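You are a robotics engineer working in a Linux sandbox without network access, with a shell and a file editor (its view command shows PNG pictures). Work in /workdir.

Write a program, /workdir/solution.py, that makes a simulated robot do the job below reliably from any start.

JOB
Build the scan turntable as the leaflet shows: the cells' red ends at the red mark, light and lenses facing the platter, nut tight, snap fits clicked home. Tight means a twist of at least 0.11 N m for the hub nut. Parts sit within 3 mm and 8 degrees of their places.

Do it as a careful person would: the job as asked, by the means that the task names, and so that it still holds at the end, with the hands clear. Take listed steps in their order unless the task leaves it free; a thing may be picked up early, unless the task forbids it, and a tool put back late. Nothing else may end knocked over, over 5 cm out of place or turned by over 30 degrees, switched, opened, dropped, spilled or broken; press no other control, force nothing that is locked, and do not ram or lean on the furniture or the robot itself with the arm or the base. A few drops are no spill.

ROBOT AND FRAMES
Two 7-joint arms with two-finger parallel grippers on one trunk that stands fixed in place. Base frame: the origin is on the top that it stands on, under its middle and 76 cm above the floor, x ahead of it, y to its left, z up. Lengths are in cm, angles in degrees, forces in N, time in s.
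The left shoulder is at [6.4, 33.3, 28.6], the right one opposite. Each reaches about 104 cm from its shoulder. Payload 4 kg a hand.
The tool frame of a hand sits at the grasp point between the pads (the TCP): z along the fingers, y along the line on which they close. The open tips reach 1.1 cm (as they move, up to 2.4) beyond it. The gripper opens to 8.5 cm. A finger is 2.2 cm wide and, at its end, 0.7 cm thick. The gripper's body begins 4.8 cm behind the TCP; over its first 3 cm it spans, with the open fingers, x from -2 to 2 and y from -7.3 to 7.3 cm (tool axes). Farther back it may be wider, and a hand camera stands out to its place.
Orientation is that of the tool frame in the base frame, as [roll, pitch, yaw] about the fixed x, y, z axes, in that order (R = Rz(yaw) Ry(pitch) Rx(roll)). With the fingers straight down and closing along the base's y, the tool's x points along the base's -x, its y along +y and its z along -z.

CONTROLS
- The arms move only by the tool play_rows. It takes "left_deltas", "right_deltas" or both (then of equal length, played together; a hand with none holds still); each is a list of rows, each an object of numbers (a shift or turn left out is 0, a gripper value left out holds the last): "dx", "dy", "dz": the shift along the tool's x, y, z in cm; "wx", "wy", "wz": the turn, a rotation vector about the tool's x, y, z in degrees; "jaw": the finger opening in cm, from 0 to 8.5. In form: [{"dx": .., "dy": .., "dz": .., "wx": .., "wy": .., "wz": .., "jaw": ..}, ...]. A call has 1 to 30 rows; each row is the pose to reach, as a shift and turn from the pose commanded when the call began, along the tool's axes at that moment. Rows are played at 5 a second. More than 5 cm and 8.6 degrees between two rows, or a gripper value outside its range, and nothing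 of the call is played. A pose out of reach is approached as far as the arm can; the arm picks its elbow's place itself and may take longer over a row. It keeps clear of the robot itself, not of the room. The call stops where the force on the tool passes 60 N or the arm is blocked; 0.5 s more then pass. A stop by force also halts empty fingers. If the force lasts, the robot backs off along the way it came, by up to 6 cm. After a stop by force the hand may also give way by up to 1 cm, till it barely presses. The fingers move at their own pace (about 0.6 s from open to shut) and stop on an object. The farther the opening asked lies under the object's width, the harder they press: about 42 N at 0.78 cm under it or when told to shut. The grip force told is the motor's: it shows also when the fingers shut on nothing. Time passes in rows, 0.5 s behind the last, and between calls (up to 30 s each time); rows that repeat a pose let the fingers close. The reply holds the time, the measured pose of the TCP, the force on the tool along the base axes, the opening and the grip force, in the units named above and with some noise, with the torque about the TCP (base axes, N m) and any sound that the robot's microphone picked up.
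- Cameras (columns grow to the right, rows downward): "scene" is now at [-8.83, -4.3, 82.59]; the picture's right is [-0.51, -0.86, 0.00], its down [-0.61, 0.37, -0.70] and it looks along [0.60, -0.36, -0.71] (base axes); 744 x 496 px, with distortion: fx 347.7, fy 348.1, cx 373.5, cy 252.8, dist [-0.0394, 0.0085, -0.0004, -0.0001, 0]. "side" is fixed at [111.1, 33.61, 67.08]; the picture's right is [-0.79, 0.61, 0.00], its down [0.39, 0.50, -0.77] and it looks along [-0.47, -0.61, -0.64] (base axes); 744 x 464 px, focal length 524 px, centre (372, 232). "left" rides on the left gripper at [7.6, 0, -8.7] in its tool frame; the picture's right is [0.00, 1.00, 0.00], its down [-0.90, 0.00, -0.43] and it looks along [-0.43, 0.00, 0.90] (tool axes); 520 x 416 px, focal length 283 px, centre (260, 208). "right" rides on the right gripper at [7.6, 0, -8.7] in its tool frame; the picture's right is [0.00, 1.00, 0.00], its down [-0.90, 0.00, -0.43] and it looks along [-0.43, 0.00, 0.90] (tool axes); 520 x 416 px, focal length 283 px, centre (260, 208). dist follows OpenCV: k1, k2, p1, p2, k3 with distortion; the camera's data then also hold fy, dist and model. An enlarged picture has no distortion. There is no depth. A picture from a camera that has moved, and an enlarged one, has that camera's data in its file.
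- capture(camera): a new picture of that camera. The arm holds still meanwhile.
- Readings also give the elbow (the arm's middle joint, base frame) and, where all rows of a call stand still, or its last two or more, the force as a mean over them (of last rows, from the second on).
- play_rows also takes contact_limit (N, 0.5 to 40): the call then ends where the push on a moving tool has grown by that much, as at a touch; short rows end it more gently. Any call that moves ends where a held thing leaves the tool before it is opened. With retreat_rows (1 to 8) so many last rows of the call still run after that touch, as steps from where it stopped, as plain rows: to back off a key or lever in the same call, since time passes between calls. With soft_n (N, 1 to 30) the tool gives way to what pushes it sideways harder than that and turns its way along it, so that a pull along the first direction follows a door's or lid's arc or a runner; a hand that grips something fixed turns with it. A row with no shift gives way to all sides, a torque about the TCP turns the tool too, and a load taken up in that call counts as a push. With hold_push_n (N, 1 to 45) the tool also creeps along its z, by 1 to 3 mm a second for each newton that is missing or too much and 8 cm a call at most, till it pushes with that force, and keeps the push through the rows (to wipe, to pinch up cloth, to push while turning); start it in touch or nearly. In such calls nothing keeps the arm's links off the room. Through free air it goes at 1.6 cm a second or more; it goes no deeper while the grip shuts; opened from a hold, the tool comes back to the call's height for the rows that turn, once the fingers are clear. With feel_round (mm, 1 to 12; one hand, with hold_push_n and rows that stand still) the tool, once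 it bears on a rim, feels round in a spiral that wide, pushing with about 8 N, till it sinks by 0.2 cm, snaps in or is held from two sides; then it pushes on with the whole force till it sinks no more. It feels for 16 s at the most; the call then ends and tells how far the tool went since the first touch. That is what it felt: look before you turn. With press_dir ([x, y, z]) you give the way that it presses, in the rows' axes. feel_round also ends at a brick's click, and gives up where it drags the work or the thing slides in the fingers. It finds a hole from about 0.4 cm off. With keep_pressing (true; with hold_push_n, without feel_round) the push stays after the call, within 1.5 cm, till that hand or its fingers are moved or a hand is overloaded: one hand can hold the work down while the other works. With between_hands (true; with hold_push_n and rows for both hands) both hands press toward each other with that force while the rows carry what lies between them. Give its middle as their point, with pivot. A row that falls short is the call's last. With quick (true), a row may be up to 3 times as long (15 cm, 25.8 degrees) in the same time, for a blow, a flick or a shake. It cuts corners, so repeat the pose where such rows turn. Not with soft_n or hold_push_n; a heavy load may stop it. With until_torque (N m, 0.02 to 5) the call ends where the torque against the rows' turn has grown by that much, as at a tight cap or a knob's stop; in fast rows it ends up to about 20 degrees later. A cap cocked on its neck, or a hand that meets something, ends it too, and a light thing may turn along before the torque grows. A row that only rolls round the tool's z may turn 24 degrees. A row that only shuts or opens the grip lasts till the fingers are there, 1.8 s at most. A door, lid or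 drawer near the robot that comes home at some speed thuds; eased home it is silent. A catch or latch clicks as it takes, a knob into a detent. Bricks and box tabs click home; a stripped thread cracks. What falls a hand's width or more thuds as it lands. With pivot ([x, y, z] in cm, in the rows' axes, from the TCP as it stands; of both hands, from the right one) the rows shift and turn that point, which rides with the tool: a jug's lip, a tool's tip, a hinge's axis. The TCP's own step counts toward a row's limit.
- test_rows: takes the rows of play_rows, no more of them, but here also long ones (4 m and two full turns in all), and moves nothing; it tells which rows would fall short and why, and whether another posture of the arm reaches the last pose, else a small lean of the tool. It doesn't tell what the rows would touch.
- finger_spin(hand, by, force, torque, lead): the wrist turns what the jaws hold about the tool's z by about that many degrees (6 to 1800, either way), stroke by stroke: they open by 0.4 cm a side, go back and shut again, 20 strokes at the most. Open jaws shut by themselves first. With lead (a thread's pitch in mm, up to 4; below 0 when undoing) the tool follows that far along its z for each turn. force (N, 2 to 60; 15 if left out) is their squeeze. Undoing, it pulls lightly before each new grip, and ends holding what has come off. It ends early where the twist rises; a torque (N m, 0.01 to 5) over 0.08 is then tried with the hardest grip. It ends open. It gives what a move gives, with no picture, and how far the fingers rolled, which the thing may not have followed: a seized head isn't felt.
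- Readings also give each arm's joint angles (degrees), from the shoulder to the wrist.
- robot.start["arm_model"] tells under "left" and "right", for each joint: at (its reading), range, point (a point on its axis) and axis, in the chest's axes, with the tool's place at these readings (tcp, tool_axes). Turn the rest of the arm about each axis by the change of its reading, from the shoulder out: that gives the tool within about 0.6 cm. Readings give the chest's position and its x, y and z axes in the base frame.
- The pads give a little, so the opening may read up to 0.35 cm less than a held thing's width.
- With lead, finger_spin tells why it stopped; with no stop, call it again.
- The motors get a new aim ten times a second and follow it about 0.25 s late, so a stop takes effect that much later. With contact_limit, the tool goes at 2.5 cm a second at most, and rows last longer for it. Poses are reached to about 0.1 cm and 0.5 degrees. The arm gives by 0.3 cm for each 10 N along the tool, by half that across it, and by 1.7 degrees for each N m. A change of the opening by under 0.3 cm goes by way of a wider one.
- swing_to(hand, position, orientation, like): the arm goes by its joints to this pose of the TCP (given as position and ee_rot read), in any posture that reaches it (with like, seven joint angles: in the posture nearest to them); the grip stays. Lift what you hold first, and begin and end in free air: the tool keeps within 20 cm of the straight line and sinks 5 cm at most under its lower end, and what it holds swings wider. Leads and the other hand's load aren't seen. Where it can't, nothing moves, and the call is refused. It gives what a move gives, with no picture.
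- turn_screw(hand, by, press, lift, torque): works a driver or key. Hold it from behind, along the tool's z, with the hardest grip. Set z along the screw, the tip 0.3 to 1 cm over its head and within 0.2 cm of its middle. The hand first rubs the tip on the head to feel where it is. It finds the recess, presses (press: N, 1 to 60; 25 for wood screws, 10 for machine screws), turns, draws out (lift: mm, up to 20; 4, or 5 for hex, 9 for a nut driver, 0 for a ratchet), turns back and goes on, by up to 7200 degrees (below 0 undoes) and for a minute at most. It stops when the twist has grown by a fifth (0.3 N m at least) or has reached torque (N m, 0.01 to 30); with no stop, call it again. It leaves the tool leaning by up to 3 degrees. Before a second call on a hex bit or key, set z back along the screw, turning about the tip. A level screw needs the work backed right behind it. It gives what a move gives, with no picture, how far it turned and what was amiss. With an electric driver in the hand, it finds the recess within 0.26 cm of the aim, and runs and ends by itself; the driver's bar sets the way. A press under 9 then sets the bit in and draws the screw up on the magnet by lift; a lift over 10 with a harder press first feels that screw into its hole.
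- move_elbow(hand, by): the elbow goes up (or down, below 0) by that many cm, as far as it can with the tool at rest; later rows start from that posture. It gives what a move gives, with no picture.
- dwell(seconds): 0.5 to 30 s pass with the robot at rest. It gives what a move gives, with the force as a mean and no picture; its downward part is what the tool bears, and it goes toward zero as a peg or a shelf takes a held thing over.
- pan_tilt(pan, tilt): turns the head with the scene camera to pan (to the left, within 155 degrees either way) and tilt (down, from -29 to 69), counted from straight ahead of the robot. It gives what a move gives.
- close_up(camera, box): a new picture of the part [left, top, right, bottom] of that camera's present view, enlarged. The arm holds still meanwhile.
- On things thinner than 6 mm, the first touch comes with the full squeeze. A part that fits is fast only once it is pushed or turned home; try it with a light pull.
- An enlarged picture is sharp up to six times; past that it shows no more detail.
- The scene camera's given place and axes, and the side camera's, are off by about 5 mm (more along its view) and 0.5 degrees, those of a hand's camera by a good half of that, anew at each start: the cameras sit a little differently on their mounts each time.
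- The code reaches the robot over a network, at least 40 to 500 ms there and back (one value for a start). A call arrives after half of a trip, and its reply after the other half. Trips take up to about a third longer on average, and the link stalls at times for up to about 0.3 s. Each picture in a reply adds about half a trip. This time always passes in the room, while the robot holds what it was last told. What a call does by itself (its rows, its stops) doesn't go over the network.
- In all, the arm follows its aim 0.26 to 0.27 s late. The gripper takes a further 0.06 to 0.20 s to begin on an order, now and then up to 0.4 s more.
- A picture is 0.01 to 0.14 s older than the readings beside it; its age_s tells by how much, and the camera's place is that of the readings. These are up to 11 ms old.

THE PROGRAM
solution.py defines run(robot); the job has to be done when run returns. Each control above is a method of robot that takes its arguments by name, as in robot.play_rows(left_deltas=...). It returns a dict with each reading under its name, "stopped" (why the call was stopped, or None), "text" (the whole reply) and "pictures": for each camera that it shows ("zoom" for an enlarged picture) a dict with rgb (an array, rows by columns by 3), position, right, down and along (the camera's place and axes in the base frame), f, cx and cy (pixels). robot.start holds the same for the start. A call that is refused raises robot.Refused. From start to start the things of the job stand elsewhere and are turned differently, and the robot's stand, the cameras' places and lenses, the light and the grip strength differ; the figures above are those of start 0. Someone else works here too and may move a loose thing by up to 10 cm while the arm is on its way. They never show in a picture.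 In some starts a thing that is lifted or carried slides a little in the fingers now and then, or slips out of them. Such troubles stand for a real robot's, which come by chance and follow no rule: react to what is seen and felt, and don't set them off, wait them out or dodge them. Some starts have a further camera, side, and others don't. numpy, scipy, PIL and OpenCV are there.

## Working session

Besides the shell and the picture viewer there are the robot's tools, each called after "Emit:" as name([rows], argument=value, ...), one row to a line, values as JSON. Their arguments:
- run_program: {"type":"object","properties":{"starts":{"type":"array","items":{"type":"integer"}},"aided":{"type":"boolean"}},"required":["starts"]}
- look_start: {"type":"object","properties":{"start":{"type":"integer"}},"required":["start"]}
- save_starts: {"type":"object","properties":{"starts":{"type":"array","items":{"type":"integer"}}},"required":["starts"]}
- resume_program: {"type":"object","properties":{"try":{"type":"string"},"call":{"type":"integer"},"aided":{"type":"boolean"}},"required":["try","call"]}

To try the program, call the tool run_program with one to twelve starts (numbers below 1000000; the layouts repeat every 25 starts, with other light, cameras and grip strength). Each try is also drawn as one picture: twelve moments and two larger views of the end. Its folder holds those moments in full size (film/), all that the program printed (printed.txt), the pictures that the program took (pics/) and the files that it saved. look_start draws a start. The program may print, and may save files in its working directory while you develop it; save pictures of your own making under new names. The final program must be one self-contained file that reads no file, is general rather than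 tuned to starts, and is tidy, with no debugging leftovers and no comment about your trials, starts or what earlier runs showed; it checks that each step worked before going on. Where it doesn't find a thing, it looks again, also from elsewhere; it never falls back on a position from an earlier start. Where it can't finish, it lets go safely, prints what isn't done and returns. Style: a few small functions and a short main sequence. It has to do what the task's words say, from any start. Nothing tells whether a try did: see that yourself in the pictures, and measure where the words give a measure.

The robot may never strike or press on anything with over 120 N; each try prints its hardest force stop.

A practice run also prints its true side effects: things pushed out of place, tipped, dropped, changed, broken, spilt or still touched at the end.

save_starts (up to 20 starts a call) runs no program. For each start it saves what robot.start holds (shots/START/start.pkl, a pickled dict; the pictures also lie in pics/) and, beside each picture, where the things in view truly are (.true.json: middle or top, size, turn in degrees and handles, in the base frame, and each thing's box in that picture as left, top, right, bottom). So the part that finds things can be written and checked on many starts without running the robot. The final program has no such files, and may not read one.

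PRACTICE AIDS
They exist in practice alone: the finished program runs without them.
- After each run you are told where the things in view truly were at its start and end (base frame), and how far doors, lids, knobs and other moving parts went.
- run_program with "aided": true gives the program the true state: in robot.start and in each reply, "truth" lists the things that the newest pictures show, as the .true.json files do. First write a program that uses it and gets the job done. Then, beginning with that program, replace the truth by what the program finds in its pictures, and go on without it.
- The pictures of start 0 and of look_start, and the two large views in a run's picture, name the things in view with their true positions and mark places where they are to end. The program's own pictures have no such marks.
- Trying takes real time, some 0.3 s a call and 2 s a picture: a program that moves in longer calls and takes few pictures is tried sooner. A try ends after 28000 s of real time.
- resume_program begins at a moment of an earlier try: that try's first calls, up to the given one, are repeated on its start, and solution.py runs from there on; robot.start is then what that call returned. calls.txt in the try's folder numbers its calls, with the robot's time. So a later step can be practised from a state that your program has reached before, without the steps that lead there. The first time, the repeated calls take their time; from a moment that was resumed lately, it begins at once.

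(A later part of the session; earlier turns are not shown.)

Emit:
run_program(starts=[1], aided=true)

```text
start 1: the program ran to its end; ended at 1 s after 6 calls; force stops 0; side effects: none; picture: runs/004_start1/film.png
truly, at the start (base frame, cm): control card middle [37.9, -60.4, 2.6], turned 121.0 degrees; support roller middle [58.0, -39.6, 2.1], turned 45.0 degrees; support roller middle [62.2, -35.4, 2.1], turned 45.0 degrees; support roller middle [66.5, -31.1, 2.1], turned 45.0 degrees; thrust bush middle [61.4, -29.6, 1.4], turned 144.0 degrees; dotted platter middle [68.3, -4.0, 2.0], turned 22.0 degrees; gear motor middle [39.0, -50.8, 2.4], turned -91.0 degrees; drive wheel middle [21.1, -51.4, 1.8], turned 24.0 degrees; battery cell middle [47.9, -52.1, 1.6], turned -85.0 degrees; battery cell middle [49.2, -43.5, 1.9], turned 45.0 degrees; battery cover middle [33.4, -24.8, 1.9], turned 138.0 degrees; speed knob middle [30.0, -35.6, 1.8], turned 69.0 degrees; hub nut middle [73.5, -19.6, 1.9], turned -63.0 degrees; prop stage middle [81.7, -19.9, 2.6], turned 156.0 degrees; camera mast middle [73.1, 9.6, 7.6], turned 76.0 degrees; fill light middle [83.3, -6.0, 1.9], turned -37.0 degrees
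truly, at the end (base frame, cm): control card middle [37.9, -60.4, 2.6], turned 121.0 degrees; support roller middle [58.0, -39.6, 2.1], turned 45.0 degrees; support roller middle [62.2, -35.4, 2.1], turned 45.0 degrees; support roller middle [66.5, -31.1, 2.1], turned 45.0 degrees; thrust bush middle [61.4, -29.6, 1.4], turned 144.0 degrees; dotted platter middle [68.3, -4.0, 2.0], turned 22.0 degrees; gear motor middle [39.0, -50.8, 2.4], turned -91.0 degrees; drive wheel middle [21.1, -51.4, 1.8], turned 24.0 degrees; battery cell middle [47.9, -52.1, 1.6], turned -85.0 degrees; battery cell middle [49.2, -43.5, 1.9], turned 45.0 degrees; battery cover middle [33.4, -24.8, 1.9], turned 138.0 degrees; speed knob middle [30.0, -35.6, 1.8], turned 69.0 degrees; hub nut middle [73.5, -19.6, 1.9], turned -63.0 degrees; prop stage middle [81.7, -19.9, 2.6], turned 156.0 degrees; camera mast middle [73.1, 9.6, 7.6], turned 76.0 degrees; fill light middle [83.3, -6.0, 1.9], turned -37.0 degrees
s/004_start1 ['.link', 'solution.py', 'printed.txt', 'pics']
['Refused', 'start']
2.16 times; it has an f, cx and cy of its own
{'zoom': {'position': array([131.03, -20.95,  88.51]), 'right': array([-0.1446,  0.9895,  0.    ]), 'down': array([ 0.7707,  0.1127, -0.6271]), 'along': array([-0.6205, -0.0907, -0.7789]), 'f': 1109.6, 'cx': 63.4, 'cy': 500.7, 'age_s': 0.115, 'rgb': (464, 744, 3)}}
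[{'name': 'control card', 'centre': [37.9, -60.4, 2.6], 'size': [5.0, 4.0, 3.3], 'yaw': 121.0, 'tilt': 0, 'foot_top_z': [0.9, 4.2]}, {'name': 'support roller', 'centre': [58.0, -39.6, 2.1], 'size': [2.8, 2.2, 2.2], 'yaw': 45.0, 'tilt': 11, 'foot_top_z': [0.9, 3.4]}, {'name': 'support roller', 'centre': [62.2, -35.4, 2.1], 'size': [2.8, 2.2, 2.2], 'yaw': 45.0, 'tilt': 11, 'foot_top_z': [0.9, 3.4]}, {'name': 'support roller', 'centre': [66.5, -31.1, 2.1], 'size': [2.8, 2.2, 2.2], 'yaw': 45.0, 'tilt': 11, 'foot_top_z': [0.9, 3.4]}, {'name': 'thrust bush', 'centre': [61.4, -29.6, 1.4], 'size': [2.6, 2.6, 1.0], 'yaw': 144.0, 'tilt': 0, 'foot_top_z': [0.9, 1.9]}, {'name': 'dotted platter', 'centre': [68.3, -4.0, 2.0], 'size': [13.0, 13.0, 2.2], 'yaw': 22.0, 'tilt': 0, 'foot_top_z': [0.9, 3.1]}, {'name': 'gear motor', 'centre': [39.0, -50.8, 2.4], 'size': [3.2, 4.4, 3.0], 'yaw': -91.0, 'tilt': 0, 'foot_top_z': [0.9, 3.9]}, {'name': 'drive wheel', 'centre': [21.1, -51.4, 1.8], 'size': [2.4, 2.4, 1.7], 'yaw': 24.0, 'tilt': 0, 'foot_top_z': [0.9, 2.6]}, {'name': 'battery cell', 'centre': [47.9, -52.1, 1.6], 'size': [5.0, 1.4, 1.4], 'yaw': -85.0, 'tilt': 11, 'foot_top_z': [0.8, 2.4]}, {'name': 'battery cell', 'centre': [49.2, -43.5, 1.9], 'size': [5.0, 1.4, 1.4], 'yaw': 45.0, 'tilt': 11, 'foot_top_z': [1.1, 2.7]}, {'name': 'battery cover', 'centre': [33.4, -24.8, 1.9], 'size': [6.4, 13.0, 2.5], 'yaw': 138.0, 'tilt': 13, 'foot_top_z': [-0.1, 3.9]}, {'name': 'speed knob', 'centre': [30.0, -35.6, 1.8], 'size': [2.2, 2.2, 1.8], 'yaw': 69.0, 'tilt': 0, 'foot_top_z': [0.9, 2.7]}, {'name': 'hub nut', 'centre': [73.5, -19.6, 1.9], 'size': [2.4, 2.4, 1.9], 'yaw': -63.0, 'tilt': 0, 'foot_top_z': [0.9, 2.8]}, {'name': 'prop stage', 'centre': [81.7, -19.9, 2.6], 'size': [5.0, 5.0, 3.4], 'yaw':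 156.0, 'tilt': 0, 'foot_top_z': [0.9, 4.3]}, {'name': 'camera mast', 'centre': [73.1, 9.6, 7.6], 'size': [4.6, 2.0, 13.4], 'yaw': 76.0, 'tilt': 0, 'foot_top_z': [0.9, 14.3]}, {'name': 'fill light', 'centre': [83.3, -6.0, 1.9], 'size': [1.9, 4.8, 2.0], 'yaw': -37.0, 'tilt': 0, 'foot_top_z': [0.9, 2.9]}]
```

```bash
cd /workdir; ls -la runs/004_start1 runs/004_start1/*/; cat runs/004_start1/printed.txt | head -5; cat runs/004_start1/calls.txt
```

```text
runs/004_start1:
total 984
drwxr-xr-x 4 agent agent   4096 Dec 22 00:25 .
drwxr-xr-x 4 agent agent   4096 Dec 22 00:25 ..
-rw-r--r-- 1 agent agent    102 Jan  1  1970 calls.txt
drwxr-xr-x 2 agent agent   4096 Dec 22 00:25 film
-rw-r--r-- 1 agent agent 977380 Jan  1  1970 film.png
drwxr-xr-x 2 agent agent   4096 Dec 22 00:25 pics
-rw-r--r-- 1 agent agent   2512 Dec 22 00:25 printed.txt
-rw-r--r-- 1 agent agent    668 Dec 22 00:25 solution.py

runs/004_start1/film/:
total 3704
drwxr-xr-x 2 agent agent   4096 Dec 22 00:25 .
drwxr-xr-x 4 agent agent   4096 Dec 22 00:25 ..
-rw-r--r-- 1 agent agent 312890 Jan  1  1970 00_0s.png
-rw-r--r-- 1 agent agent 312890 Jan  1  1970 01_0s.png
-rw-r--r-- 1 agent agent 312890 Jan  1  1970 02_0s.png
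-rw-r--r-- 1 agent agent 312890 Jan  1  1970 03_0s.png
-rw-r--r-- 1 agent agent 312890 Jan  1  1970 04_0s.png
-rw-r--r-- 1 agent agent 312890 Jan  1  1970 05_0s.png
-rw-r--r-- 1 agent agent 313066 Jan  1  1970 06_1s.png
-rw-r--r-- 1 agent agent 313066 Jan  1  1970 07_1s.png
-rw-r--r-- 1 agent agent 313066 Jan  1  1970 08_1s.png
-rw-r--r-- 1 agent agent 313066 Jan  1  1970 09_1s.png
-rw-r--r-- 1 agent agent 313066 Jan  1  1970 10_1s.png
-rw-r--r-- 1 agent agent 313066 Jan  1  1970 11_1s.png

runs/004_start1/pics/:
total 4780
drwxr-xr-x 2 agent agent   4096 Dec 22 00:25 .
drwxr-xr-x 4 agent agent   4096 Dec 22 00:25 ..
-rw-r--r-- 1 agent agent    191 Jan  1  1970 000_left.json
-rw-r--r-- 1 agent agent 343495 Jan  1  1970 000_left.png
-rw-r--r-- 1 agent agent    190 Jan  1  1970 000_right.json
-rw-r--r-- 1 agent agent 315278 Jan  1  1970 000_right.png
-rw-r--r-- 1 agent agent    274 Jan  1  1970 000_scene.json
-rw-r--r-- 1 agent agent 526841 Jan  1  1970 000_scene.png
-rw-r--r-- 1 agent agent    197 Jan  1  1970 000_side.json
-rw-r--r-- 1 agent agent 548579 Jan  1  1970 000_side.png
-rw-r--r-- 1 agent agent    197 Jan  1  1970 001_zoom.json
-rw-r--r-- 1 agent agent 547814 Jan  1  1970 001_zoom.png
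-rw-r--r-- 1 agent agent    200 Jan  1  1970 002_zoom.json
-rw-r--r-- 1 agent agent 497039 Jan  1  1970 002_zoom.png
-rw-r--r-- 1 agent agent    199 Jan  1  1970 003_zoom.json
-rw-r--r-- 1 agent agent 527470 Jan  1  1970 003_zoom.png
-rw-r--r-- 1 agent agent    199 Jan  1  1970 004_zoom.json
-rw-r--r-- 1 agent agent 505825 Jan  1  1970 004_zoom.png
-rw-r--r-- 1 agent agent    198 Jan  1  1970 005_zoom.json
-rw-r--r-- 1 agent agent 508256 Jan  1  1970 005_zoom.png
-rw-r--r-- 1 agent agent    198 Jan  1  1970 006_zoom.json
-rw-r--r-- 1 agent agent 508933 Jan  1  1970 006_zoom.png
/workdir/runs/004_start1 ['.link', 'solution.py', 'printed.txt', 'pics']
['Refused', 'start']
2.16 times; it has an f, cx and cy of its own
{'zoom': {'position': array([131.03, -20.95,  88.51]), 'right': array([-0.1446,  0.9895,  0.    ]), 'down': array([ 0.7707,  0.1127, -0.6271]), 'along': array([-0.6205, -0.0907, -0.7789]), 'f': 1109.6, 'cx': 63.4, 'cy': 500.7, 'age_s': 0.115, 'rgb': (464, 744, 3)}}
[{'name': 'control card', 'centre': [37.9, -60.4, 2.6], 'size': [5.0, 4.0, 3.3], 'yaw': 121.0, 'tilt': 0, 'foot_top_z': [0.9, 4.2]}, {'name': 'support roller', 'centre': [58.0, -39.6, 2.1], 'size': [2.8, 2.2, 2.2], 'yaw': 45.0, 'tilt': 11, 'foot_top_z': [0.9, 3.4]}, {'name': 'support roller', 'centre': [62.2, -35.4, 2.1], 'size': [2.8, 2.2, 2.2], 'yaw': 45.0, 'tilt': 11, 'foot_top_z': [0.9, 3.4]}, {'name': 'support roller', 'centre': [66.5, -31.1, 2.1], 'size': [2.8, 2.2, 2.2], 'yaw': 45.0, 'tilt': 11, 'foot_top_z': [0.9, 3.4]}, {'name': 'thrust bush', 'centre': [61.4, -29.6, 1.4], 'size': [2.6, 2.6, 1.0], 'yaw': 144.0, 'tilt': 0, 'foot_top_z': [0.9, 1.9]}, {'name': 'dotted platter', 'centre': [68.3, -4.0, 2.0], 'size': [13.0, 13.0, 2.2], 'yaw': 22.0, 'tilt': 0, 'foot_top_z': [0.9, 3.1]}, {'name': 'gear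 motor', 'centre': [39.0, -50.8, 2.4], 'size': [3.2, 4.4, 3.0], 'yaw': -91.0, 'tilt': 0, 'foot_top_z': [0.9, 3.9]}, {'name': 'drive wheel', 'centre': [21.1, -51.4, 1.8], 'size': [2.4, 2.4, 1.7], 'yaw': 24.0, 'tilt': 0, 'foot_top_z': [0.9, 2.6]}, {'name': 'battery cell', 'centre': [47.9, -52.1, 1.6], 'size': [5.0, 1.4, 1.4], 'yaw': -85.0, 'tilt': 11, 'foot_top_z': [0.8, 2.4]}, {'name': 'battery cell', 'centre': [49.2, -43.5, 1.9], 'size': [5.0, 1.4, 1.4], 'yaw': 45.0, 'tilt': 11, 'foot_top_z': [1.1, 2.7]}, {'name': 'battery cover', 'centre': [33.4, -24.8, 1.9], 'size': [6.4, 13.0, 2.5], 'yaw': 138.0, 'tilt': 13, 'foot_top_z': [-0.1, 3.9]}, {'name': 'speed knob', 'centre': [30.0, -35.6, 1.8], 'size': [2.2, 2.2, 1.8], 'yaw': 69.0, 'tilt': 0, 'foot_top_z': [0.9, 2.7]}, {'name': 'hub nut', 'centre': [73.5, -19.6, 1.9], 'size': [2.4, 2.4, 1.9], 'yaw': -63.0, 'tilt': 0, 'foot_top_z': [0.9, 2.8]}, {'name': 'prop stage', 'centre': [81.7, -19.9, 2.6], 'size': [5.0, 5.0, 3.4], 'yaw': 156.0, 'tilt': 0, 'foot_top_z': [0.9, 4.3]}, {'name': 'camera mast', 'centre': [73.1, 9.6, 7.6], 'size': [4.6, 2.0, 13.4], 'yaw': 76.0, 'tilt': 0, 'foot_top_z': [0.9, 14.3]}, {'name': 'fill light', 'centre': [83.3, -6.0, 1.9], 'size': [1.9, 4.8, 2.0], 'yaw': -37.0, 'tilt': 0, 'foot_top_z': [0.9, 2.9]}]
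1 0.1 s close_up
2 0.1 s close_up
3 0.2 s close_up
4 0.3 s close_up
5 0.4 s close_up
6 0.5 s close_up
```

View /workdir/runs/004_start1/film.png

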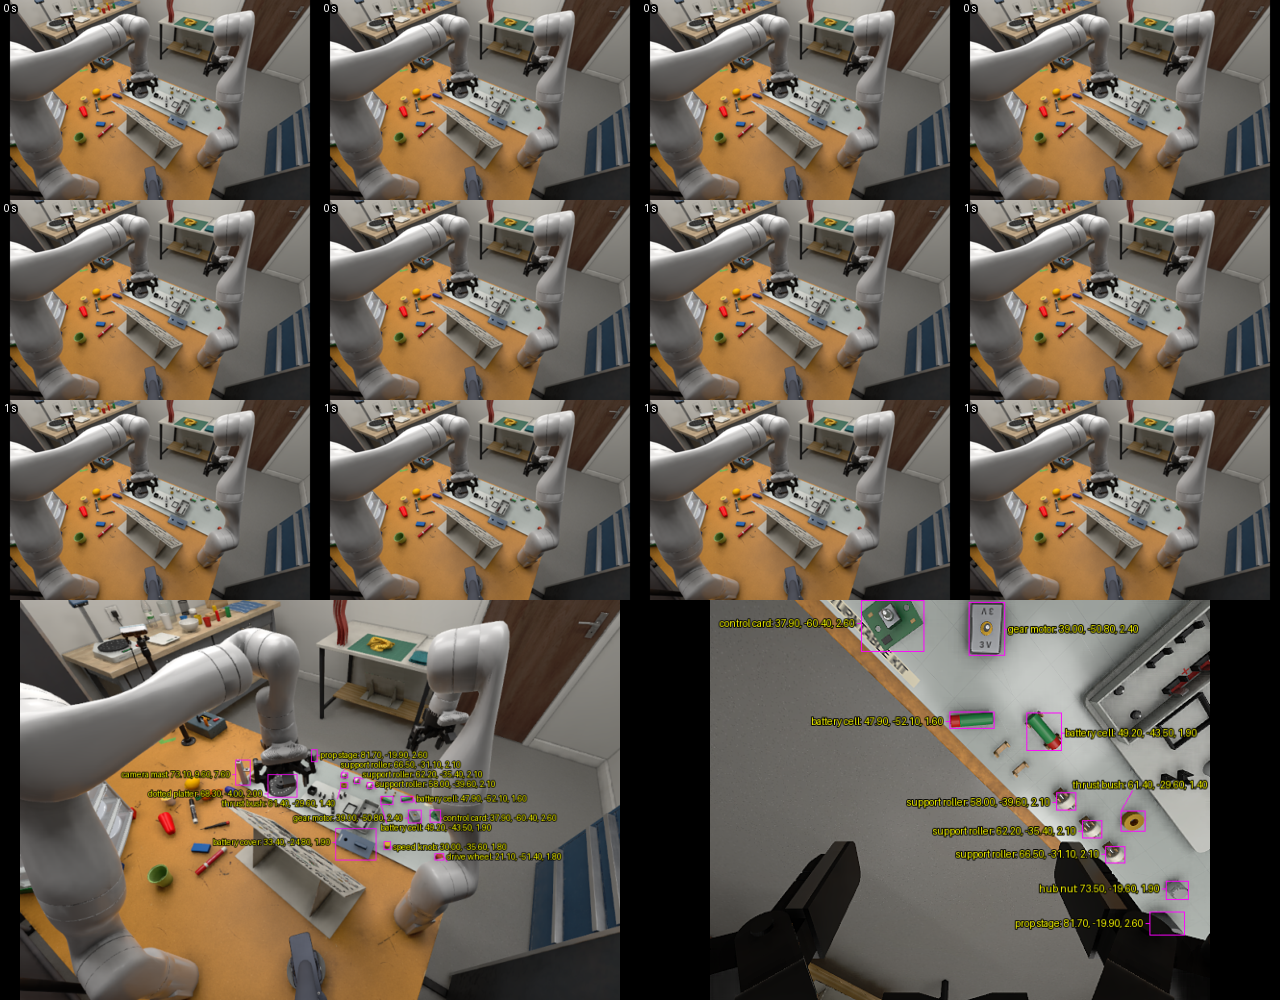

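View /workdir/runs/004_start1/pics/001_zoom.png

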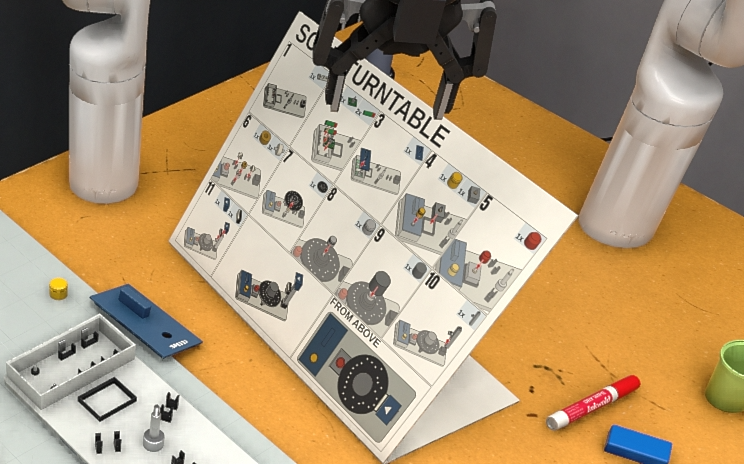

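View /workdir/runs/004_start1/pics/006_zoom.png

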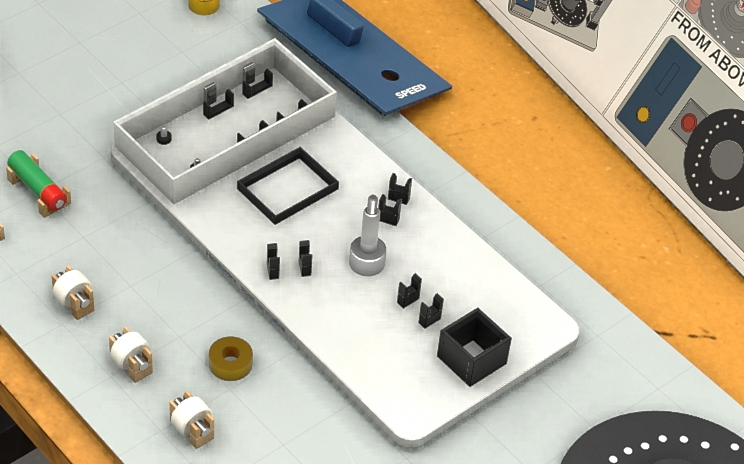

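```bash
cd /workdir; cat > lib.py <<'E'
import numpy as np, pickle
from scipy.spatial.transform import Rotation as Rot
def rpy(r): return Rot.from_euler('xyz', r, degrees=True).as_matrix()
def to_rpy(R): return Rot.from_matrix(R).as_euler('xyz', degrees=True)
def rv(v): return Rot.from_rotvec(np.asarray(v,float), degrees=True).as_matrix()
def to_rv(R): return Rot.from_matrix(R).as_rotvec(degrees=True)
def Rz(a): return rv([0,0,a])
DOWN=np.diag([-1.,1.,-1.])
def down(yaw): return Rz(yaw)@DOWN
CAM_P=np.array([7.6,0,-8.7]); CAM_A=np.array([-0.43,0,0.903])
class Arm:
    def __init__(s,robot,hand):
        s.robot=robot; s.hand=hand; s.last=robot.start
    @property
    def p(s): return np.array(s.last[s.hand+'_position'])
    @property
    def R(s): return rpy(s.last[s.hand+'_ee_rot'])
    @property
    def F(s): return np.array(s.last[s.hand+'_force'])
    @property
    def w(s): return s.last[s.hand+'_gripper_width']
    def rows(s,rows,**k):
        s.last=s.robot.play_rows(**{s.hand+'_deltas':rows},**k); return s.last
    def go(s,p,R=None,jaw=None,step=3.0,turn=7.0,**k):
        p=np.asarray(p,float)
        while True:
            R1=s.R if R is None else R
            d=s.R.T@(p-s.p); w=to_rv(s.R.T@R1)
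            n=max(1,int(np.ceil(max(np.linalg.norm(d)/step,np.linalg.norm(w)/turn))))
            rows=[]
            for i in range(1,min(n,30)+1):
                r=dict(zip(['dx','dy','dz','wx','wy','wz'],map(float,np.r_[d,w]*i/n)))
                if jaw is not None: r['jaw']=jaw
                rows.append(r)
            out=s.rows(rows,**k)
            if n<=30 or out['stopped']: return out
    def swing(s,p,R,**k):
        s.last=s.robot.swing_to(hand=s.hand,position=[float(x) for x in p],orientation=[float(x) for x in to_rpy(R)],**k); return s.last
def look_pose(cam,target,up=(0,0,1)):
    a=np.asarray(target,float)-cam; a/=np.linalg.norm(a)
    r=np.cross(a,up); r/=np.linalg.norm(r); d=np.cross(a,r)
    C=np.c_[r,d,a]; Ct=np.c_[[0,1,0],[-.903,0,-.43],[-.43,0,.903]]
    R=C@Ct.T
    U,_,V=np.linalg.svd(R); R=U@V
    return np.asarray(cam)-R@CAM_P,R
E
cat > solution.py <<'E'
import sys; sys.path.insert(0,'/workdir')
from lib import *
def run(robot):
    L=Arm(robot,'left'); A=Arm(robot,'right')
    print(L.go([45,30,40])['text'])
    p,R=look_pose(np.array([55,-33,38.]),[29,-7,14])
    print(p,to_rpy(R))
    try:
        print(A.swing(p,R)['text'])
    except robot.Refused as e: print('refused',e); return
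    r=robot.capture(camera='right'); print(r['text'])
    for y in (40,150,260):
        for x in (60,200,340):
            robot.close_up(camera='right',box=[x-10,y-10,x+150,y+118])
E
```

```text
(no output)
```

Emit:
run_program(starts=[1], aided=true)

```text
start 1: the program ran to its end; ended at 3 s after 2 calls; force stops 0; side effects: none; picture: runs/005_start1/film.png
truly, at the start (base frame, cm): control card middle [37.9, -60.4, 2.6], turned 121.0 degrees; support roller middle [58.0, -39.6, 2.1], turned 45.0 degrees; support roller middle [62.2, -35.4, 2.1], turned 45.0 degrees; support roller middle [66.5, -31.1, 2.1], turned 45.0 degrees; thrust bush middle [61.4, -29.6, 1.4], turned 144.0 degrees; dotted platter middle [68.3, -4.0, 2.0], turned 22.0 degrees; gear motor middle [39.0, -50.8, 2.4], turned -91.0 degrees; drive wheel middle [21.1, -51.4, 1.8], turned 24.0 degrees; battery cell middle [47.9, -52.1, 1.6], turned -85.0 degrees; battery cell middle [49.2, -43.5, 1.9], turned 45.0 degrees; battery cover middle [33.4, -24.8, 1.9], turned 138.0 degrees; speed knob middle [30.0, -35.6, 1.8], turned 69.0 degrees; hub nut middle [73.5, -19.6, 1.9], turned -63.0 degrees; prop stage middle [81.7, -19.9, 2.6], turned 156.0 degrees; camera mast middle [73.1, 9.6, 7.6], turned 76.0 degrees; fill light middle [83.3, -6.0, 1.9], turned -37.0 degrees
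truly, at the end (base frame, cm): control card middle [37.9, -60.4, 2.6], turned 121.0 degrees; support roller middle [58.0, -39.6, 2.1], turned 45.0 degrees; support roller middle [62.2, -35.4, 2.1], turned 45.0 degrees; support roller middle [66.5, -31.1, 2.1], turned 45.0 degrees; thrust bush middle [61.4, -29.6, 1.4], turned 144.0 degrees; dotted platter middle [68.3, -4.0, 2.0], turned 22.0 degrees; gear motor middle [39.0, -50.8, 2.4], turned -91.0 degrees; drive wheel middle [21.1, -51.4, 1.8], turned 24.0 degrees; battery cell middle [47.9, -52.1, 1.6], turned -85.0 degrees; battery cell middle [49.2, -43.5, 1.9], turned 45.0 degrees; battery cover middle [33.4, -24.8, 1.9], turned 138.0 degrees; speed knob middle [30.0, -35.6, 1.8], turned 69.0 degrees; hub nut middle [73.5, -19.6, 1.9], turned -63.0 degrees; prop stage middle [81.7, -19.9, 2.6], turned 156.0 degrees; camera mast middle [73.1, 9.6, 7.6], turned 76.0 degrees; fill light middle [83.3, -6.0, 1.9], turned -37.0 degrees
t: 3.1
left_position: [45.22, 29.89, 39.9]
left_ee_rot: [-179.9, -0.1, -180.0]
left_force: [0.0, -0.6, 0.5]
left_wrist_torque: [-0.01, -0.03, -0.01]
left_gripper_width: 8.53
left_finger_force: 0.0
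left_joint angles: [2.4, 11.0, -2.4, 77.3, 0.4, 91.8, 175.3]
left_elbow: [14.13, 33.02, 69.98]
right_position: [49.97, -53.53, 25.79]
right_ee_rot: [180.0, 0.0, 180.0]
right_force: [0.6, 0.2, -0.5]
right_wrist_torque: [0.0, 0.02, 0.03]
right_gripper_width: 8.5
right_finger_force: 0.0
right_joint angles: [-0.8, 29.1, 39.2, 82.6, -18.6, 74.9, -138.6]
right_elbow: [26.79, -33.78, 65.26]
left joints allow a turn about the tool's z of: [0.0, -360.0]
chest position: [0.01, -0.0, 28.58]
chest axes: [[1.0, 0.0, 0.0], [0.0, 1.0, 0.0], [0.0, 0.0, 1.0]]
head pan, tilt: [-13.9, 51.8]
[ 49.62043265 -27.62043265  29.30686993] [180.         -82.33029986 135.        ]
refused it found no way there; nothing moved
```

```bash
cd /workdir; cat >> lib.py <<'E'
def fk(model,chest,q,links=False):
    R=np.eye(3); t=np.zeros(3); pts=[];axs=[]
    for a,p,ax,qq in zip(model['at'],model['point'],model['axis'],q):
        p=np.array(p); ax=np.array(ax)/np.linalg.norm(ax)
        pts.append(R@p+t+chest); axs.append(R@ax)
        Ri=rv(ax*(qq-a)); t=t+R@(p-Ri@p); R=R@Ri
    P=R@np.array(model['tcp'])+t+chest; RR=R@np.array(model['tool_axes']).T
    return (P,RR,np.array(pts),np.array(axs)) if links else (P,RR)
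def ik(model,chest,q0,p,R,it=200):
    q=np.array(q0,float); lo,hi=np.array(model['range']).T
    for _ in range(it):
        P,RR,pts,axs=fk(model,chest,q,True)
        e=np.r_[p-P,20*np.radians(to_rv(R@RR.T))]
        if np.linalg.norm(e)<1e-2: return q,0
        J=np.c_[np.cross(axs,P-pts),20*axs].T
        e=e*min(1,5/np.linalg.norm(e))
        q=np.clip(q+np.degrees(J.T@np.linalg.solve(J@J.T+np.eye(6),e)),lo,hi)
    return q,np.linalg.norm(e)
E
python3 -c "
from lib import *
d=pickle.load(open('shots/1/start.pkl','rb'))
ch=np.array(d['chest position'])
for h in ('left','right'):
  m=d['arm_model'][h]
  print(fk(m,ch,m['at']))
  print(fk(m,ch,np.zeros(7),True))
  for yaw in (-90,-45,0,45,90,135,180):
    print(h,yaw,np.round(ik(m,ch,m['at'],np.array([50,-25,10]),down(yaw))[0]))
"
```

```text
(array([37.36, -4.47, 33.53]), array([[-1.e+00,  0.e+00,  1.e-04],
       [ 0.e+00,  1.e+00,  0.e+00],
       [-1.e-04,  0.e+00, -1.e+00]]))
(array([  5.9992494 ,  32.86817101, 133.04293768]), array([[-9.99999998e-01, -1.25033151e-05, -1.18421903e-04],
       [ 1.25034828e-05, -1.00000000e+00, -1.41461691e-06],
       [-1.18421885e-04, -1.41609758e-06,  9.99999998e-01]]), array([[  6.01      ,  33.        ,  15.75      ],
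       [  6.0121598 ,  33.54036593,  28.58      ],
       [  6.00727127,  34.17755113,  49.62164611],
       [  6.00486824,  33.53683009,  70.66075424],
       [  6.01036463,  32.89910018,  91.50864791],
       [  6.00434309,  32.88358701, 102.09293924],
       [  6.002351  ,  32.86819108, 118.84293802]]), array([[ 0.00000000e+00,  0.00000000e+00, -1.00000000e+00],
       [ 1.25462886e-04,  9.99999992e-01,  0.00000000e+00],
       [-1.03034101e-04, -2.84262296e-05,  9.99999994e-01],
       [ 9.66418049e-05,  9.99999995e-01, -1.08722432e-05],
       [-8.20047999e-06,  1.26529738e-05,  1.00000000e+00],
       [ 2.91616179e-05,  9.99999999e-01, -2.26028178e-05],
       [-1.18421902e-04, -1.41461690e-06,  9.99999993e-01]]))
left -90 [ 51.  81. -78.   6.  77.  97. 175.]
left -45 [ 53.  81.   3.   2.  -3. 100. 172.]
left 0 [ 53.  80.  13.   2. -13. 100. 127.]
left 45 [ 53.  80.  22.   2. -22. 100.  82.]
left 90 [ 53.  80.  31.   2. -31. 100.  37.]
left 135 [ 53.  80.  39.   2. -39. 100.  -8.]
left 180 [ 53.  79.  46.   2. -46. 100. -53.]
(array([ 49.99, -53.51,  25.81]), array([[-1.e+00,  0.e+00,  0.e+00],
       [ 0.e+00,  1.e+00, -1.e-04],
       [ 0.e+00, -1.e-04, -1.e+00]]))
(array([  6.01226623, -32.87076099, 133.05278974]), array([[-9.99999997e-01,  7.18867967e-05, -7.75516765e-06],
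       [-7.18863573e-05, -1.00000000e+00, -5.65922680e-05],
       [-7.75923582e-06, -5.65917103e-05,  1.00000000e+00]]), array([[  6.01      , -33.        ,  15.75      ],
       [  6.00772908, -33.54008781,  28.58      ],
       [  6.00906944, -34.17371937,  49.62006201],
       [  6.00253649, -33.54289582,  70.66149302],
       [  6.00592033, -32.90122447,  91.50486238],
       [  6.00569959, -32.89046712, 102.10279068],
       [  6.01237633, -32.86853581, 118.84278992]]), array([[ 0.00000000e+00,  0.00000000e+00,  1.00000000e+00],
       [-1.12446318e-05,  1.00000000e+00,  0.00000000e+00],
       [ 7.74557058e-05,  4.23527195e-05, -9.99999996e-01],
       [-1.40584773e-04,  9.99999990e-01,  2.28111366e-05],
       [ 6.03238876e-05,  1.19264903e-04, -9.99999991e-01],
       [-5.44724013e-05,  9.99999995e-01,  8.15123322e-05],
       [ 7.75516761e-06,  5.65922677e-05, -9.99999998e-01]]))
right -90 [  49.   93.  120.  104.  -84.  117. -175.]
right -45 [  55.   70.   93.  105.  -69.   88. -175.]
right 0 [  32.   36.   32.  104.  -25.   47. -167.]
right 45 [  25.   34.   22.  104.  -17.   45. -129.]
right 90 [ 18.  33.  11. 104.  -9.  44. -92.]
right 135 [ 11.  33.   1. 103.  -1.  43. -54.]
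right 180 [  4.  34.  -9. 103.   7.  44. -17.]
```

```bash
cd /workdir; cat > solution.py <<'E'
import sys; sys.path.insert(0,'/workdir')
from lib import *
def run(robot):
    L=Arm(robot,'left'); A=Arm(robot,'right')
    L.go([45,30,40])
    p,R=look_pose(np.array([50,-28,42.]),[29,-7,14])
    print(p,to_rpy(R))
    A.go([50,-35,35],down(135))
    print(A.go(p,R)['text'])
    r=robot.capture(camera='right'); print(r['text'])
    for y in (40,150,260):
        for x in (60,200,340):
            robot.close_up(camera='right',box=[x-10,y-10,x+150,y+118])
E
```

```text
(no output)
```

Emit:
run_program(starts=[1])

```text
start 1: the program ran to its end; ended at 14 s after 13 calls; force stops 0; side effects: none; picture: runs/006_start1/film.png
truly, at the start (base frame, cm): control card middle [37.9, -60.4, 2.6], turned 121.0 degrees; support roller middle [58.0, -39.6, 2.1], turned 45.0 degrees; support roller middle [62.2, -35.4, 2.1], turned 45.0 degrees; support roller middle [66.5, -31.1, 2.1], turned 45.0 degrees; thrust bush middle [61.4, -29.6, 1.4], turned 144.0 degrees; dotted platter middle [68.3, -4.0, 2.0], turned 22.0 degrees; gear motor middle [39.0, -50.8, 2.4], turned -91.0 degrees; drive wheel middle [21.1, -51.4, 1.8], turned 24.0 degrees; battery cell middle [47.9, -52.1, 1.6], turned -85.0 degrees; battery cell middle [49.2, -43.5, 1.9], turned 45.0 degrees; battery cover middle [33.4, -24.8, 1.9], turned 138.0 degrees; speed knob middle [30.0, -35.6, 1.8], turned 69.0 degrees; hub nut middle [73.5, -19.6, 1.9], turned -63.0 degrees; prop stage middle [81.7, -19.9, 2.6], turned 156.0 degrees; camera mast middle [73.1, 9.6, 7.6], turned 76.0 degrees; fill light middle [83.3, -6.0, 1.9], turned -37.0 degrees
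truly, at the end (base frame, cm): control card middle [37.9, -60.4, 2.6], turned 121.0 degrees; support roller middle [58.0, -39.6, 2.1], turned 45.0 degrees; support roller middle [62.2, -35.4, 2.1], turned 45.0 degrees; support roller middle [66.5, -31.1, 2.1], turned 45.0 degrees; thrust bush middle [61.4, -29.6, 1.4], turned 144.0 degrees; dotted platter middle [68.3, -4.0, 2.0], turned 22.0 degrees; gear motor middle [39.0, -50.8, 2.4], turned -91.0 degrees; drive wheel middle [21.1, -51.4, 1.8], turned 24.0 degrees; battery cell middle [47.9, -52.1, 1.6], turned -85.0 degrees; battery cell middle [49.2, -43.5, 1.9], turned 45.0 degrees; battery cover middle [33.4, -24.8, 1.9], turned 138.0 degrees; speed knob middle [30.0, -35.6, 1.8], turned 69.0 degrees; hub nut middle [73.5, -19.6, 1.9], turned -63.0 degrees; prop stage middle [81.7, -19.9, 2.6], turned 156.0 degrees; camera mast middle [73.1, 9.6, 7.6], turned 76.0 degrees; fill light middle [83.3, -6.0, 1.9], turned -37.0 degrees
[ 45.79164334 -23.79164334  32.0990168 ] [180.        -72.1494884 135.       ]
t: 13.5
left_position: [45.23, 29.91, 39.91]
left_ee_rot: [-180.0, 0.0, -180.0]
left_force: [-0.8, 0.8, 0.0]
left_wrist_torque: [0.02, 0.02, 0.01]
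left_gripper_width: 8.53
left_finger_force: 0.1
left_joint angles: [2.7, 10.9, -2.0, 77.3, 0.4, 91.7, 175.3]
left_elbow: [14.13, 33.02, 69.98]
right_position: [45.98, -23.71, 32.15]
right_ee_rot: [179.4, -72.4, 135.2]
right_force: [0.3, 0.8, 0.0]
right_wrist_torque: [-0.02, 0.0, 0.0]
right_gripper_width: 8.5
right_finger_force: 0.0
right_joint angles: [-24.1, 55.8, -30.6, 61.6, -28.7, 117.6, 126.4]
right_elbow: [37.54, -47.76, 52.47]
right joints allow a turn about the tool's z of: [300.0, -110.0]
chest position: [0.01, -0.0, 28.58]
chest axes: [[1.0, 0.0, 0.0], [0.0, 1.0, 0.0], [0.0, 0.0, 1.0]]
head pan, tilt: [-13.9, 51.8]
taken
```

```bash
cd /workdir; ls runs/006_start1/pics | grep png
```

```text
000_left.png
000_right.png
000_scene.png
000_side.png
006_right.png
007_zoom.png
008_zoom.png
009_zoom.png
010_zoom.png
011_zoom.png
012_zoom.png
013_zoom.png
014_zoom.png
015_zoom.png
```

View /workdir/runs/006_start1/pics/004_right.png

```text
The path /workdir/runs/006_start1/pics/004_right.png does not exist. Please provide a valid path.
```

View /workdir/runs/006_start1/pics/006_right.png

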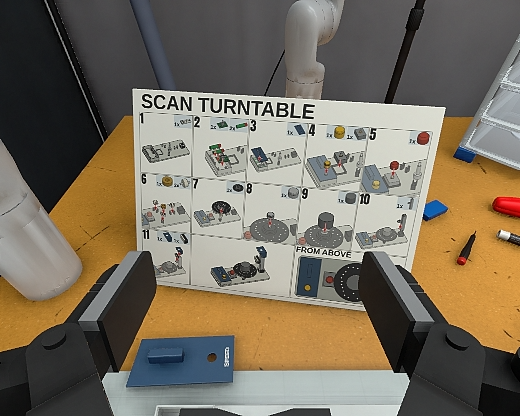

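View /workdir/runs/006_start1/pics/008_zoom.png

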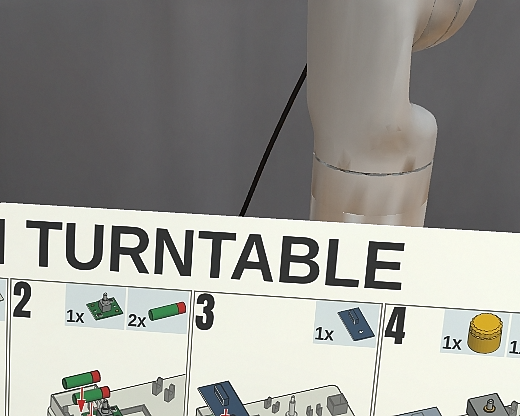

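```bash
cd /workdir; cat > solution.py <<'E'
import sys; sys.path.insert(0,'/workdir')
from lib import *
from PIL import Image
def run(robot):
    A=Arm(robot,'right')
    ims=[]
    def z(b): ims.append(robot.close_up(camera='right',box=b)['pictures']['zoom']['rgb'])
    for x,y in [(165,142),(221,146),(277,150),(335,157),(397,161),(165,203),(218,208),(271,214),(325,218),(385,222)]:
        z([x-42,y-34,x+42,y+34])
    Image.fromarray(np.vstack([np.hstack(ims[0:3]),np.hstack(ims[3:6])])).save('l1.png')
    p,R=look_pose(np.array([50,-28,42.]),[36,-14,8])
    A.go(p,R)
    r=robot.capture(camera='right')
    for x,y in [(160,190),(235,195),(340,205)]:
        z([x-55,y-44,x+55,y+44])
    Image.fromarray(np.vstack([np.hstack(ims[6:9]),np.hstack(ims[9:12])])).save('l2.png')
E
```

```text
(no output)
```

Emit:
resume_program(try="runs/006_start1", call=4)

```text
start 1: the program ran to its end; ended at 17 s after 15 calls; force stops 0; side effects: none; picture: runs/007_start1/film.png
truly, at the start (base frame, cm): control card middle [37.9, -60.4, 2.6], turned 121.0 degrees; support roller middle [58.0, -39.6, 2.1], turned 45.0 degrees; support roller middle [62.2, -35.4, 2.1], turned 45.0 degrees; support roller middle [66.5, -31.1, 2.1], turned 45.0 degrees; thrust bush middle [61.4, -29.6, 1.4], turned 144.0 degrees; dotted platter middle [68.3, -4.0, 2.0], turned 22.0 degrees; gear motor middle [39.0, -50.8, 2.4], turned -91.0 degrees; drive wheel middle [21.1, -51.4, 1.8], turned 24.0 degrees; battery cell middle [47.9, -52.1, 1.6], turned -85.0 degrees; battery cell middle [49.2, -43.5, 1.9], turned 45.0 degrees; battery cover middle [33.4, -24.8, 1.9], turned 138.0 degrees; speed knob middle [30.0, -35.6, 1.8], turned 69.0 degrees; hub nut middle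 [73.5, -19.6, 1.9], turned -63.0 degrees; prop stage middle [81.7, -19.9, 2.6], turned 156.0 degrees; camera mast middle [73.1, 9.6, 7.6], turned 76.0 degrees; fill light middle [83.3, -6.0, 1.9], turned -37.0 degrees
truly, at the end (base frame, cm): control card middle [37.9, -60.4, 2.6], turned 121.0 degrees; support roller middle [58.0, -39.6, 2.1], turned 45.0 degrees; support roller middle [62.2, -35.4, 2.1], turned 45.0 degrees; support roller middle [66.5, -31.1, 2.1], turned 45.0 degrees; thrust bush middle [61.4, -29.6, 1.4], turned 144.0 degrees; dotted platter middle [68.3, -4.0, 2.0], turned 22.0 degrees; gear motor middle [39.0, -50.8, 2.4], turned -91.0 degrees; drive wheel middle [21.1, -51.4, 1.8], turned 24.0 degrees; battery cell middle [47.9, -52.1, 1.6], turned -85.0 degrees; battery cell middle [49.2, -43.5, 1.9], turned 45.0 degrees; battery cover middle [33.4, -24.8, 1.9], turned 138.0 degrees; speed knob middle [30.0, -35.6, 1.8], turned 69.0 degrees; hub nut middle [73.5, -19.6, 1.9], turned -63.0 degrees; prop stage middle [81.7, -19.9, 2.6], turned 156.0 degrees; camera mast middle [73.1, 9.6, 7.6], turned 76.0 degrees; fill light middle [83.3, -6.0, 1.9], turned -37.0 degrees
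```

View /workdir/runs/007_start1/l1.png

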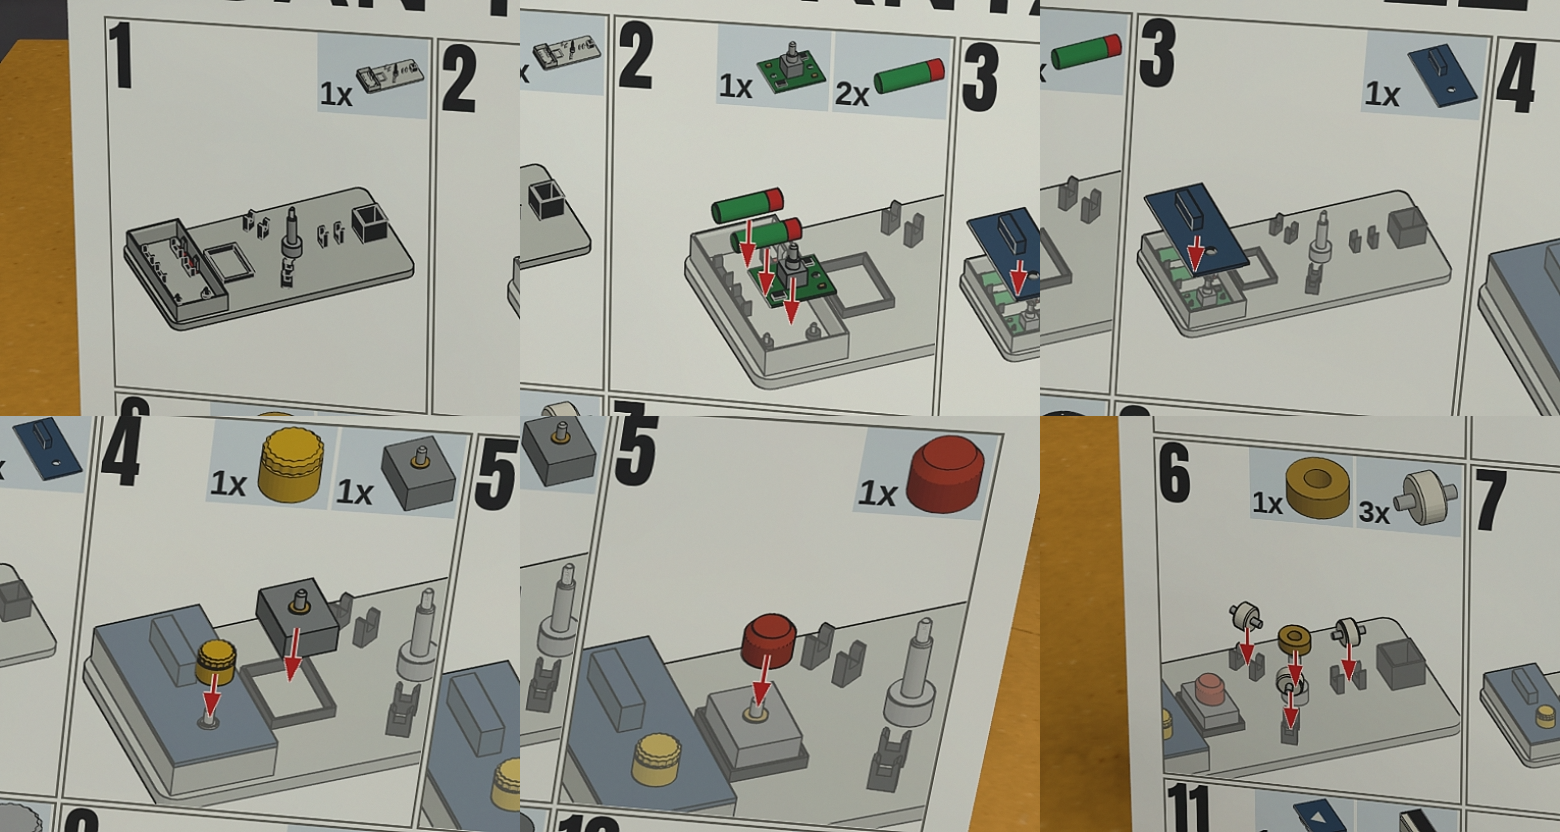

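View /workdir/runs/007_start1/l2.png

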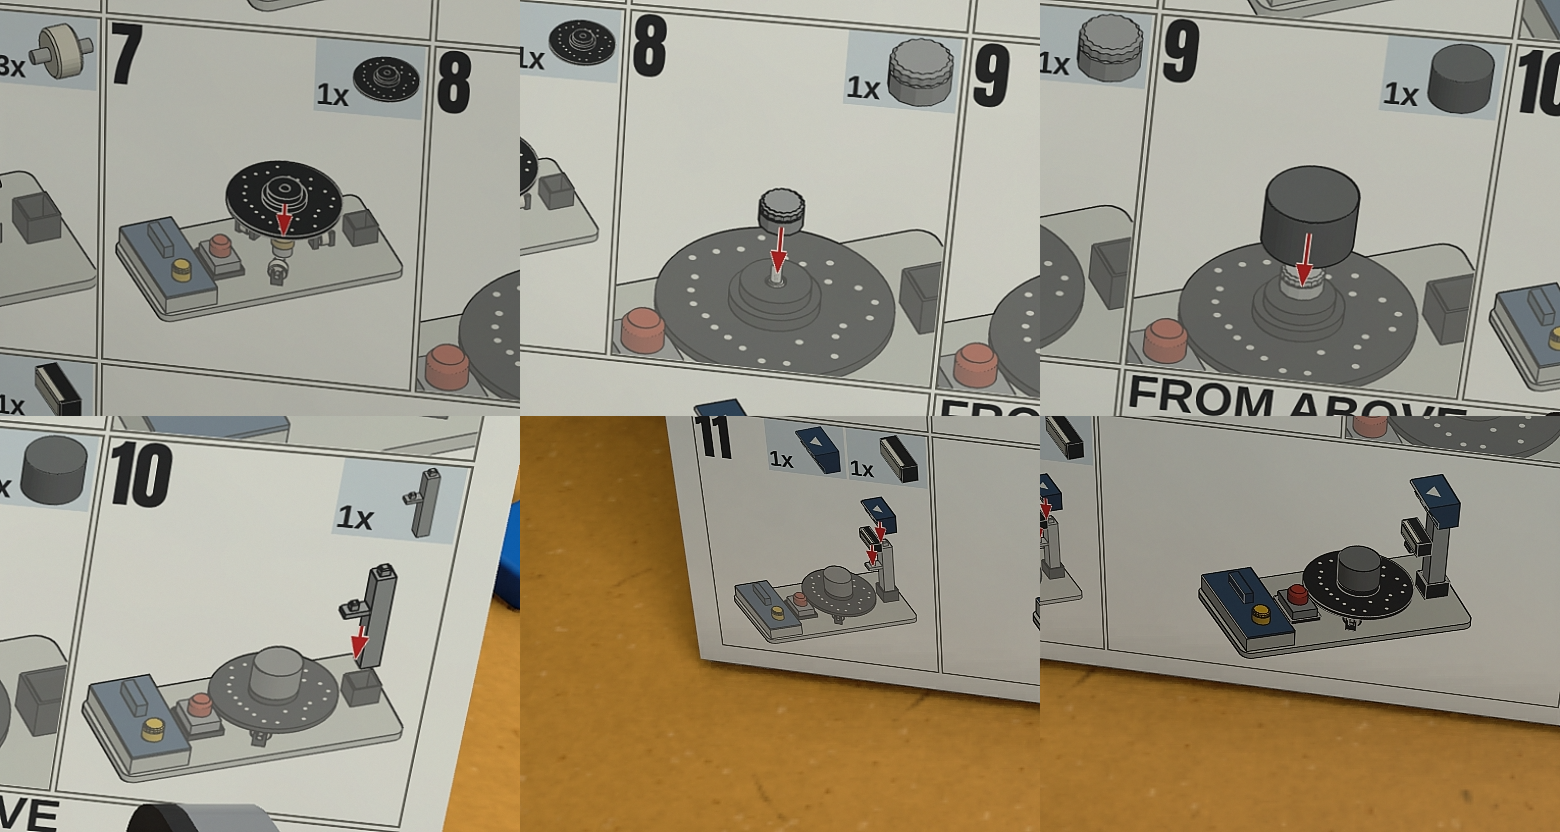

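View /workdir/runs/007_start1/pics/021_zoom.png

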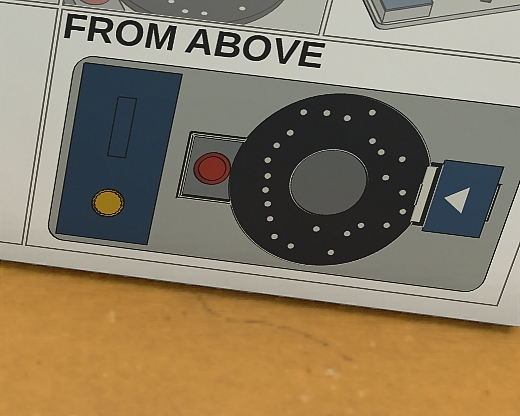

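```bash
cd /workdir; ls runs/007_start1/pics | grep png; python3 -c "
from PIL import Image
import numpy as np
for k in range(0,2):
  ims=[np.array(Image.open(f'shots/{s}/pics/000_side.png').convert('RGB').resize((620,387))) for s in range(1+12*k,13+12*k)]
  Image.fromarray(np.vstack([np.hstack(ims[i*3:i*3+3]) for i in range(4)])).save(f'pics/side{k}.png')
"
```

```text
006_right.png
007_zoom.png
008_zoom.png
009_zoom.png
010_zoom.png
011_zoom.png
012_zoom.png
013_zoom.png
014_zoom.png
015_zoom.png
016_zoom.png
018_right.png
019_zoom.png
020_zoom.png
021_zoom.png
```

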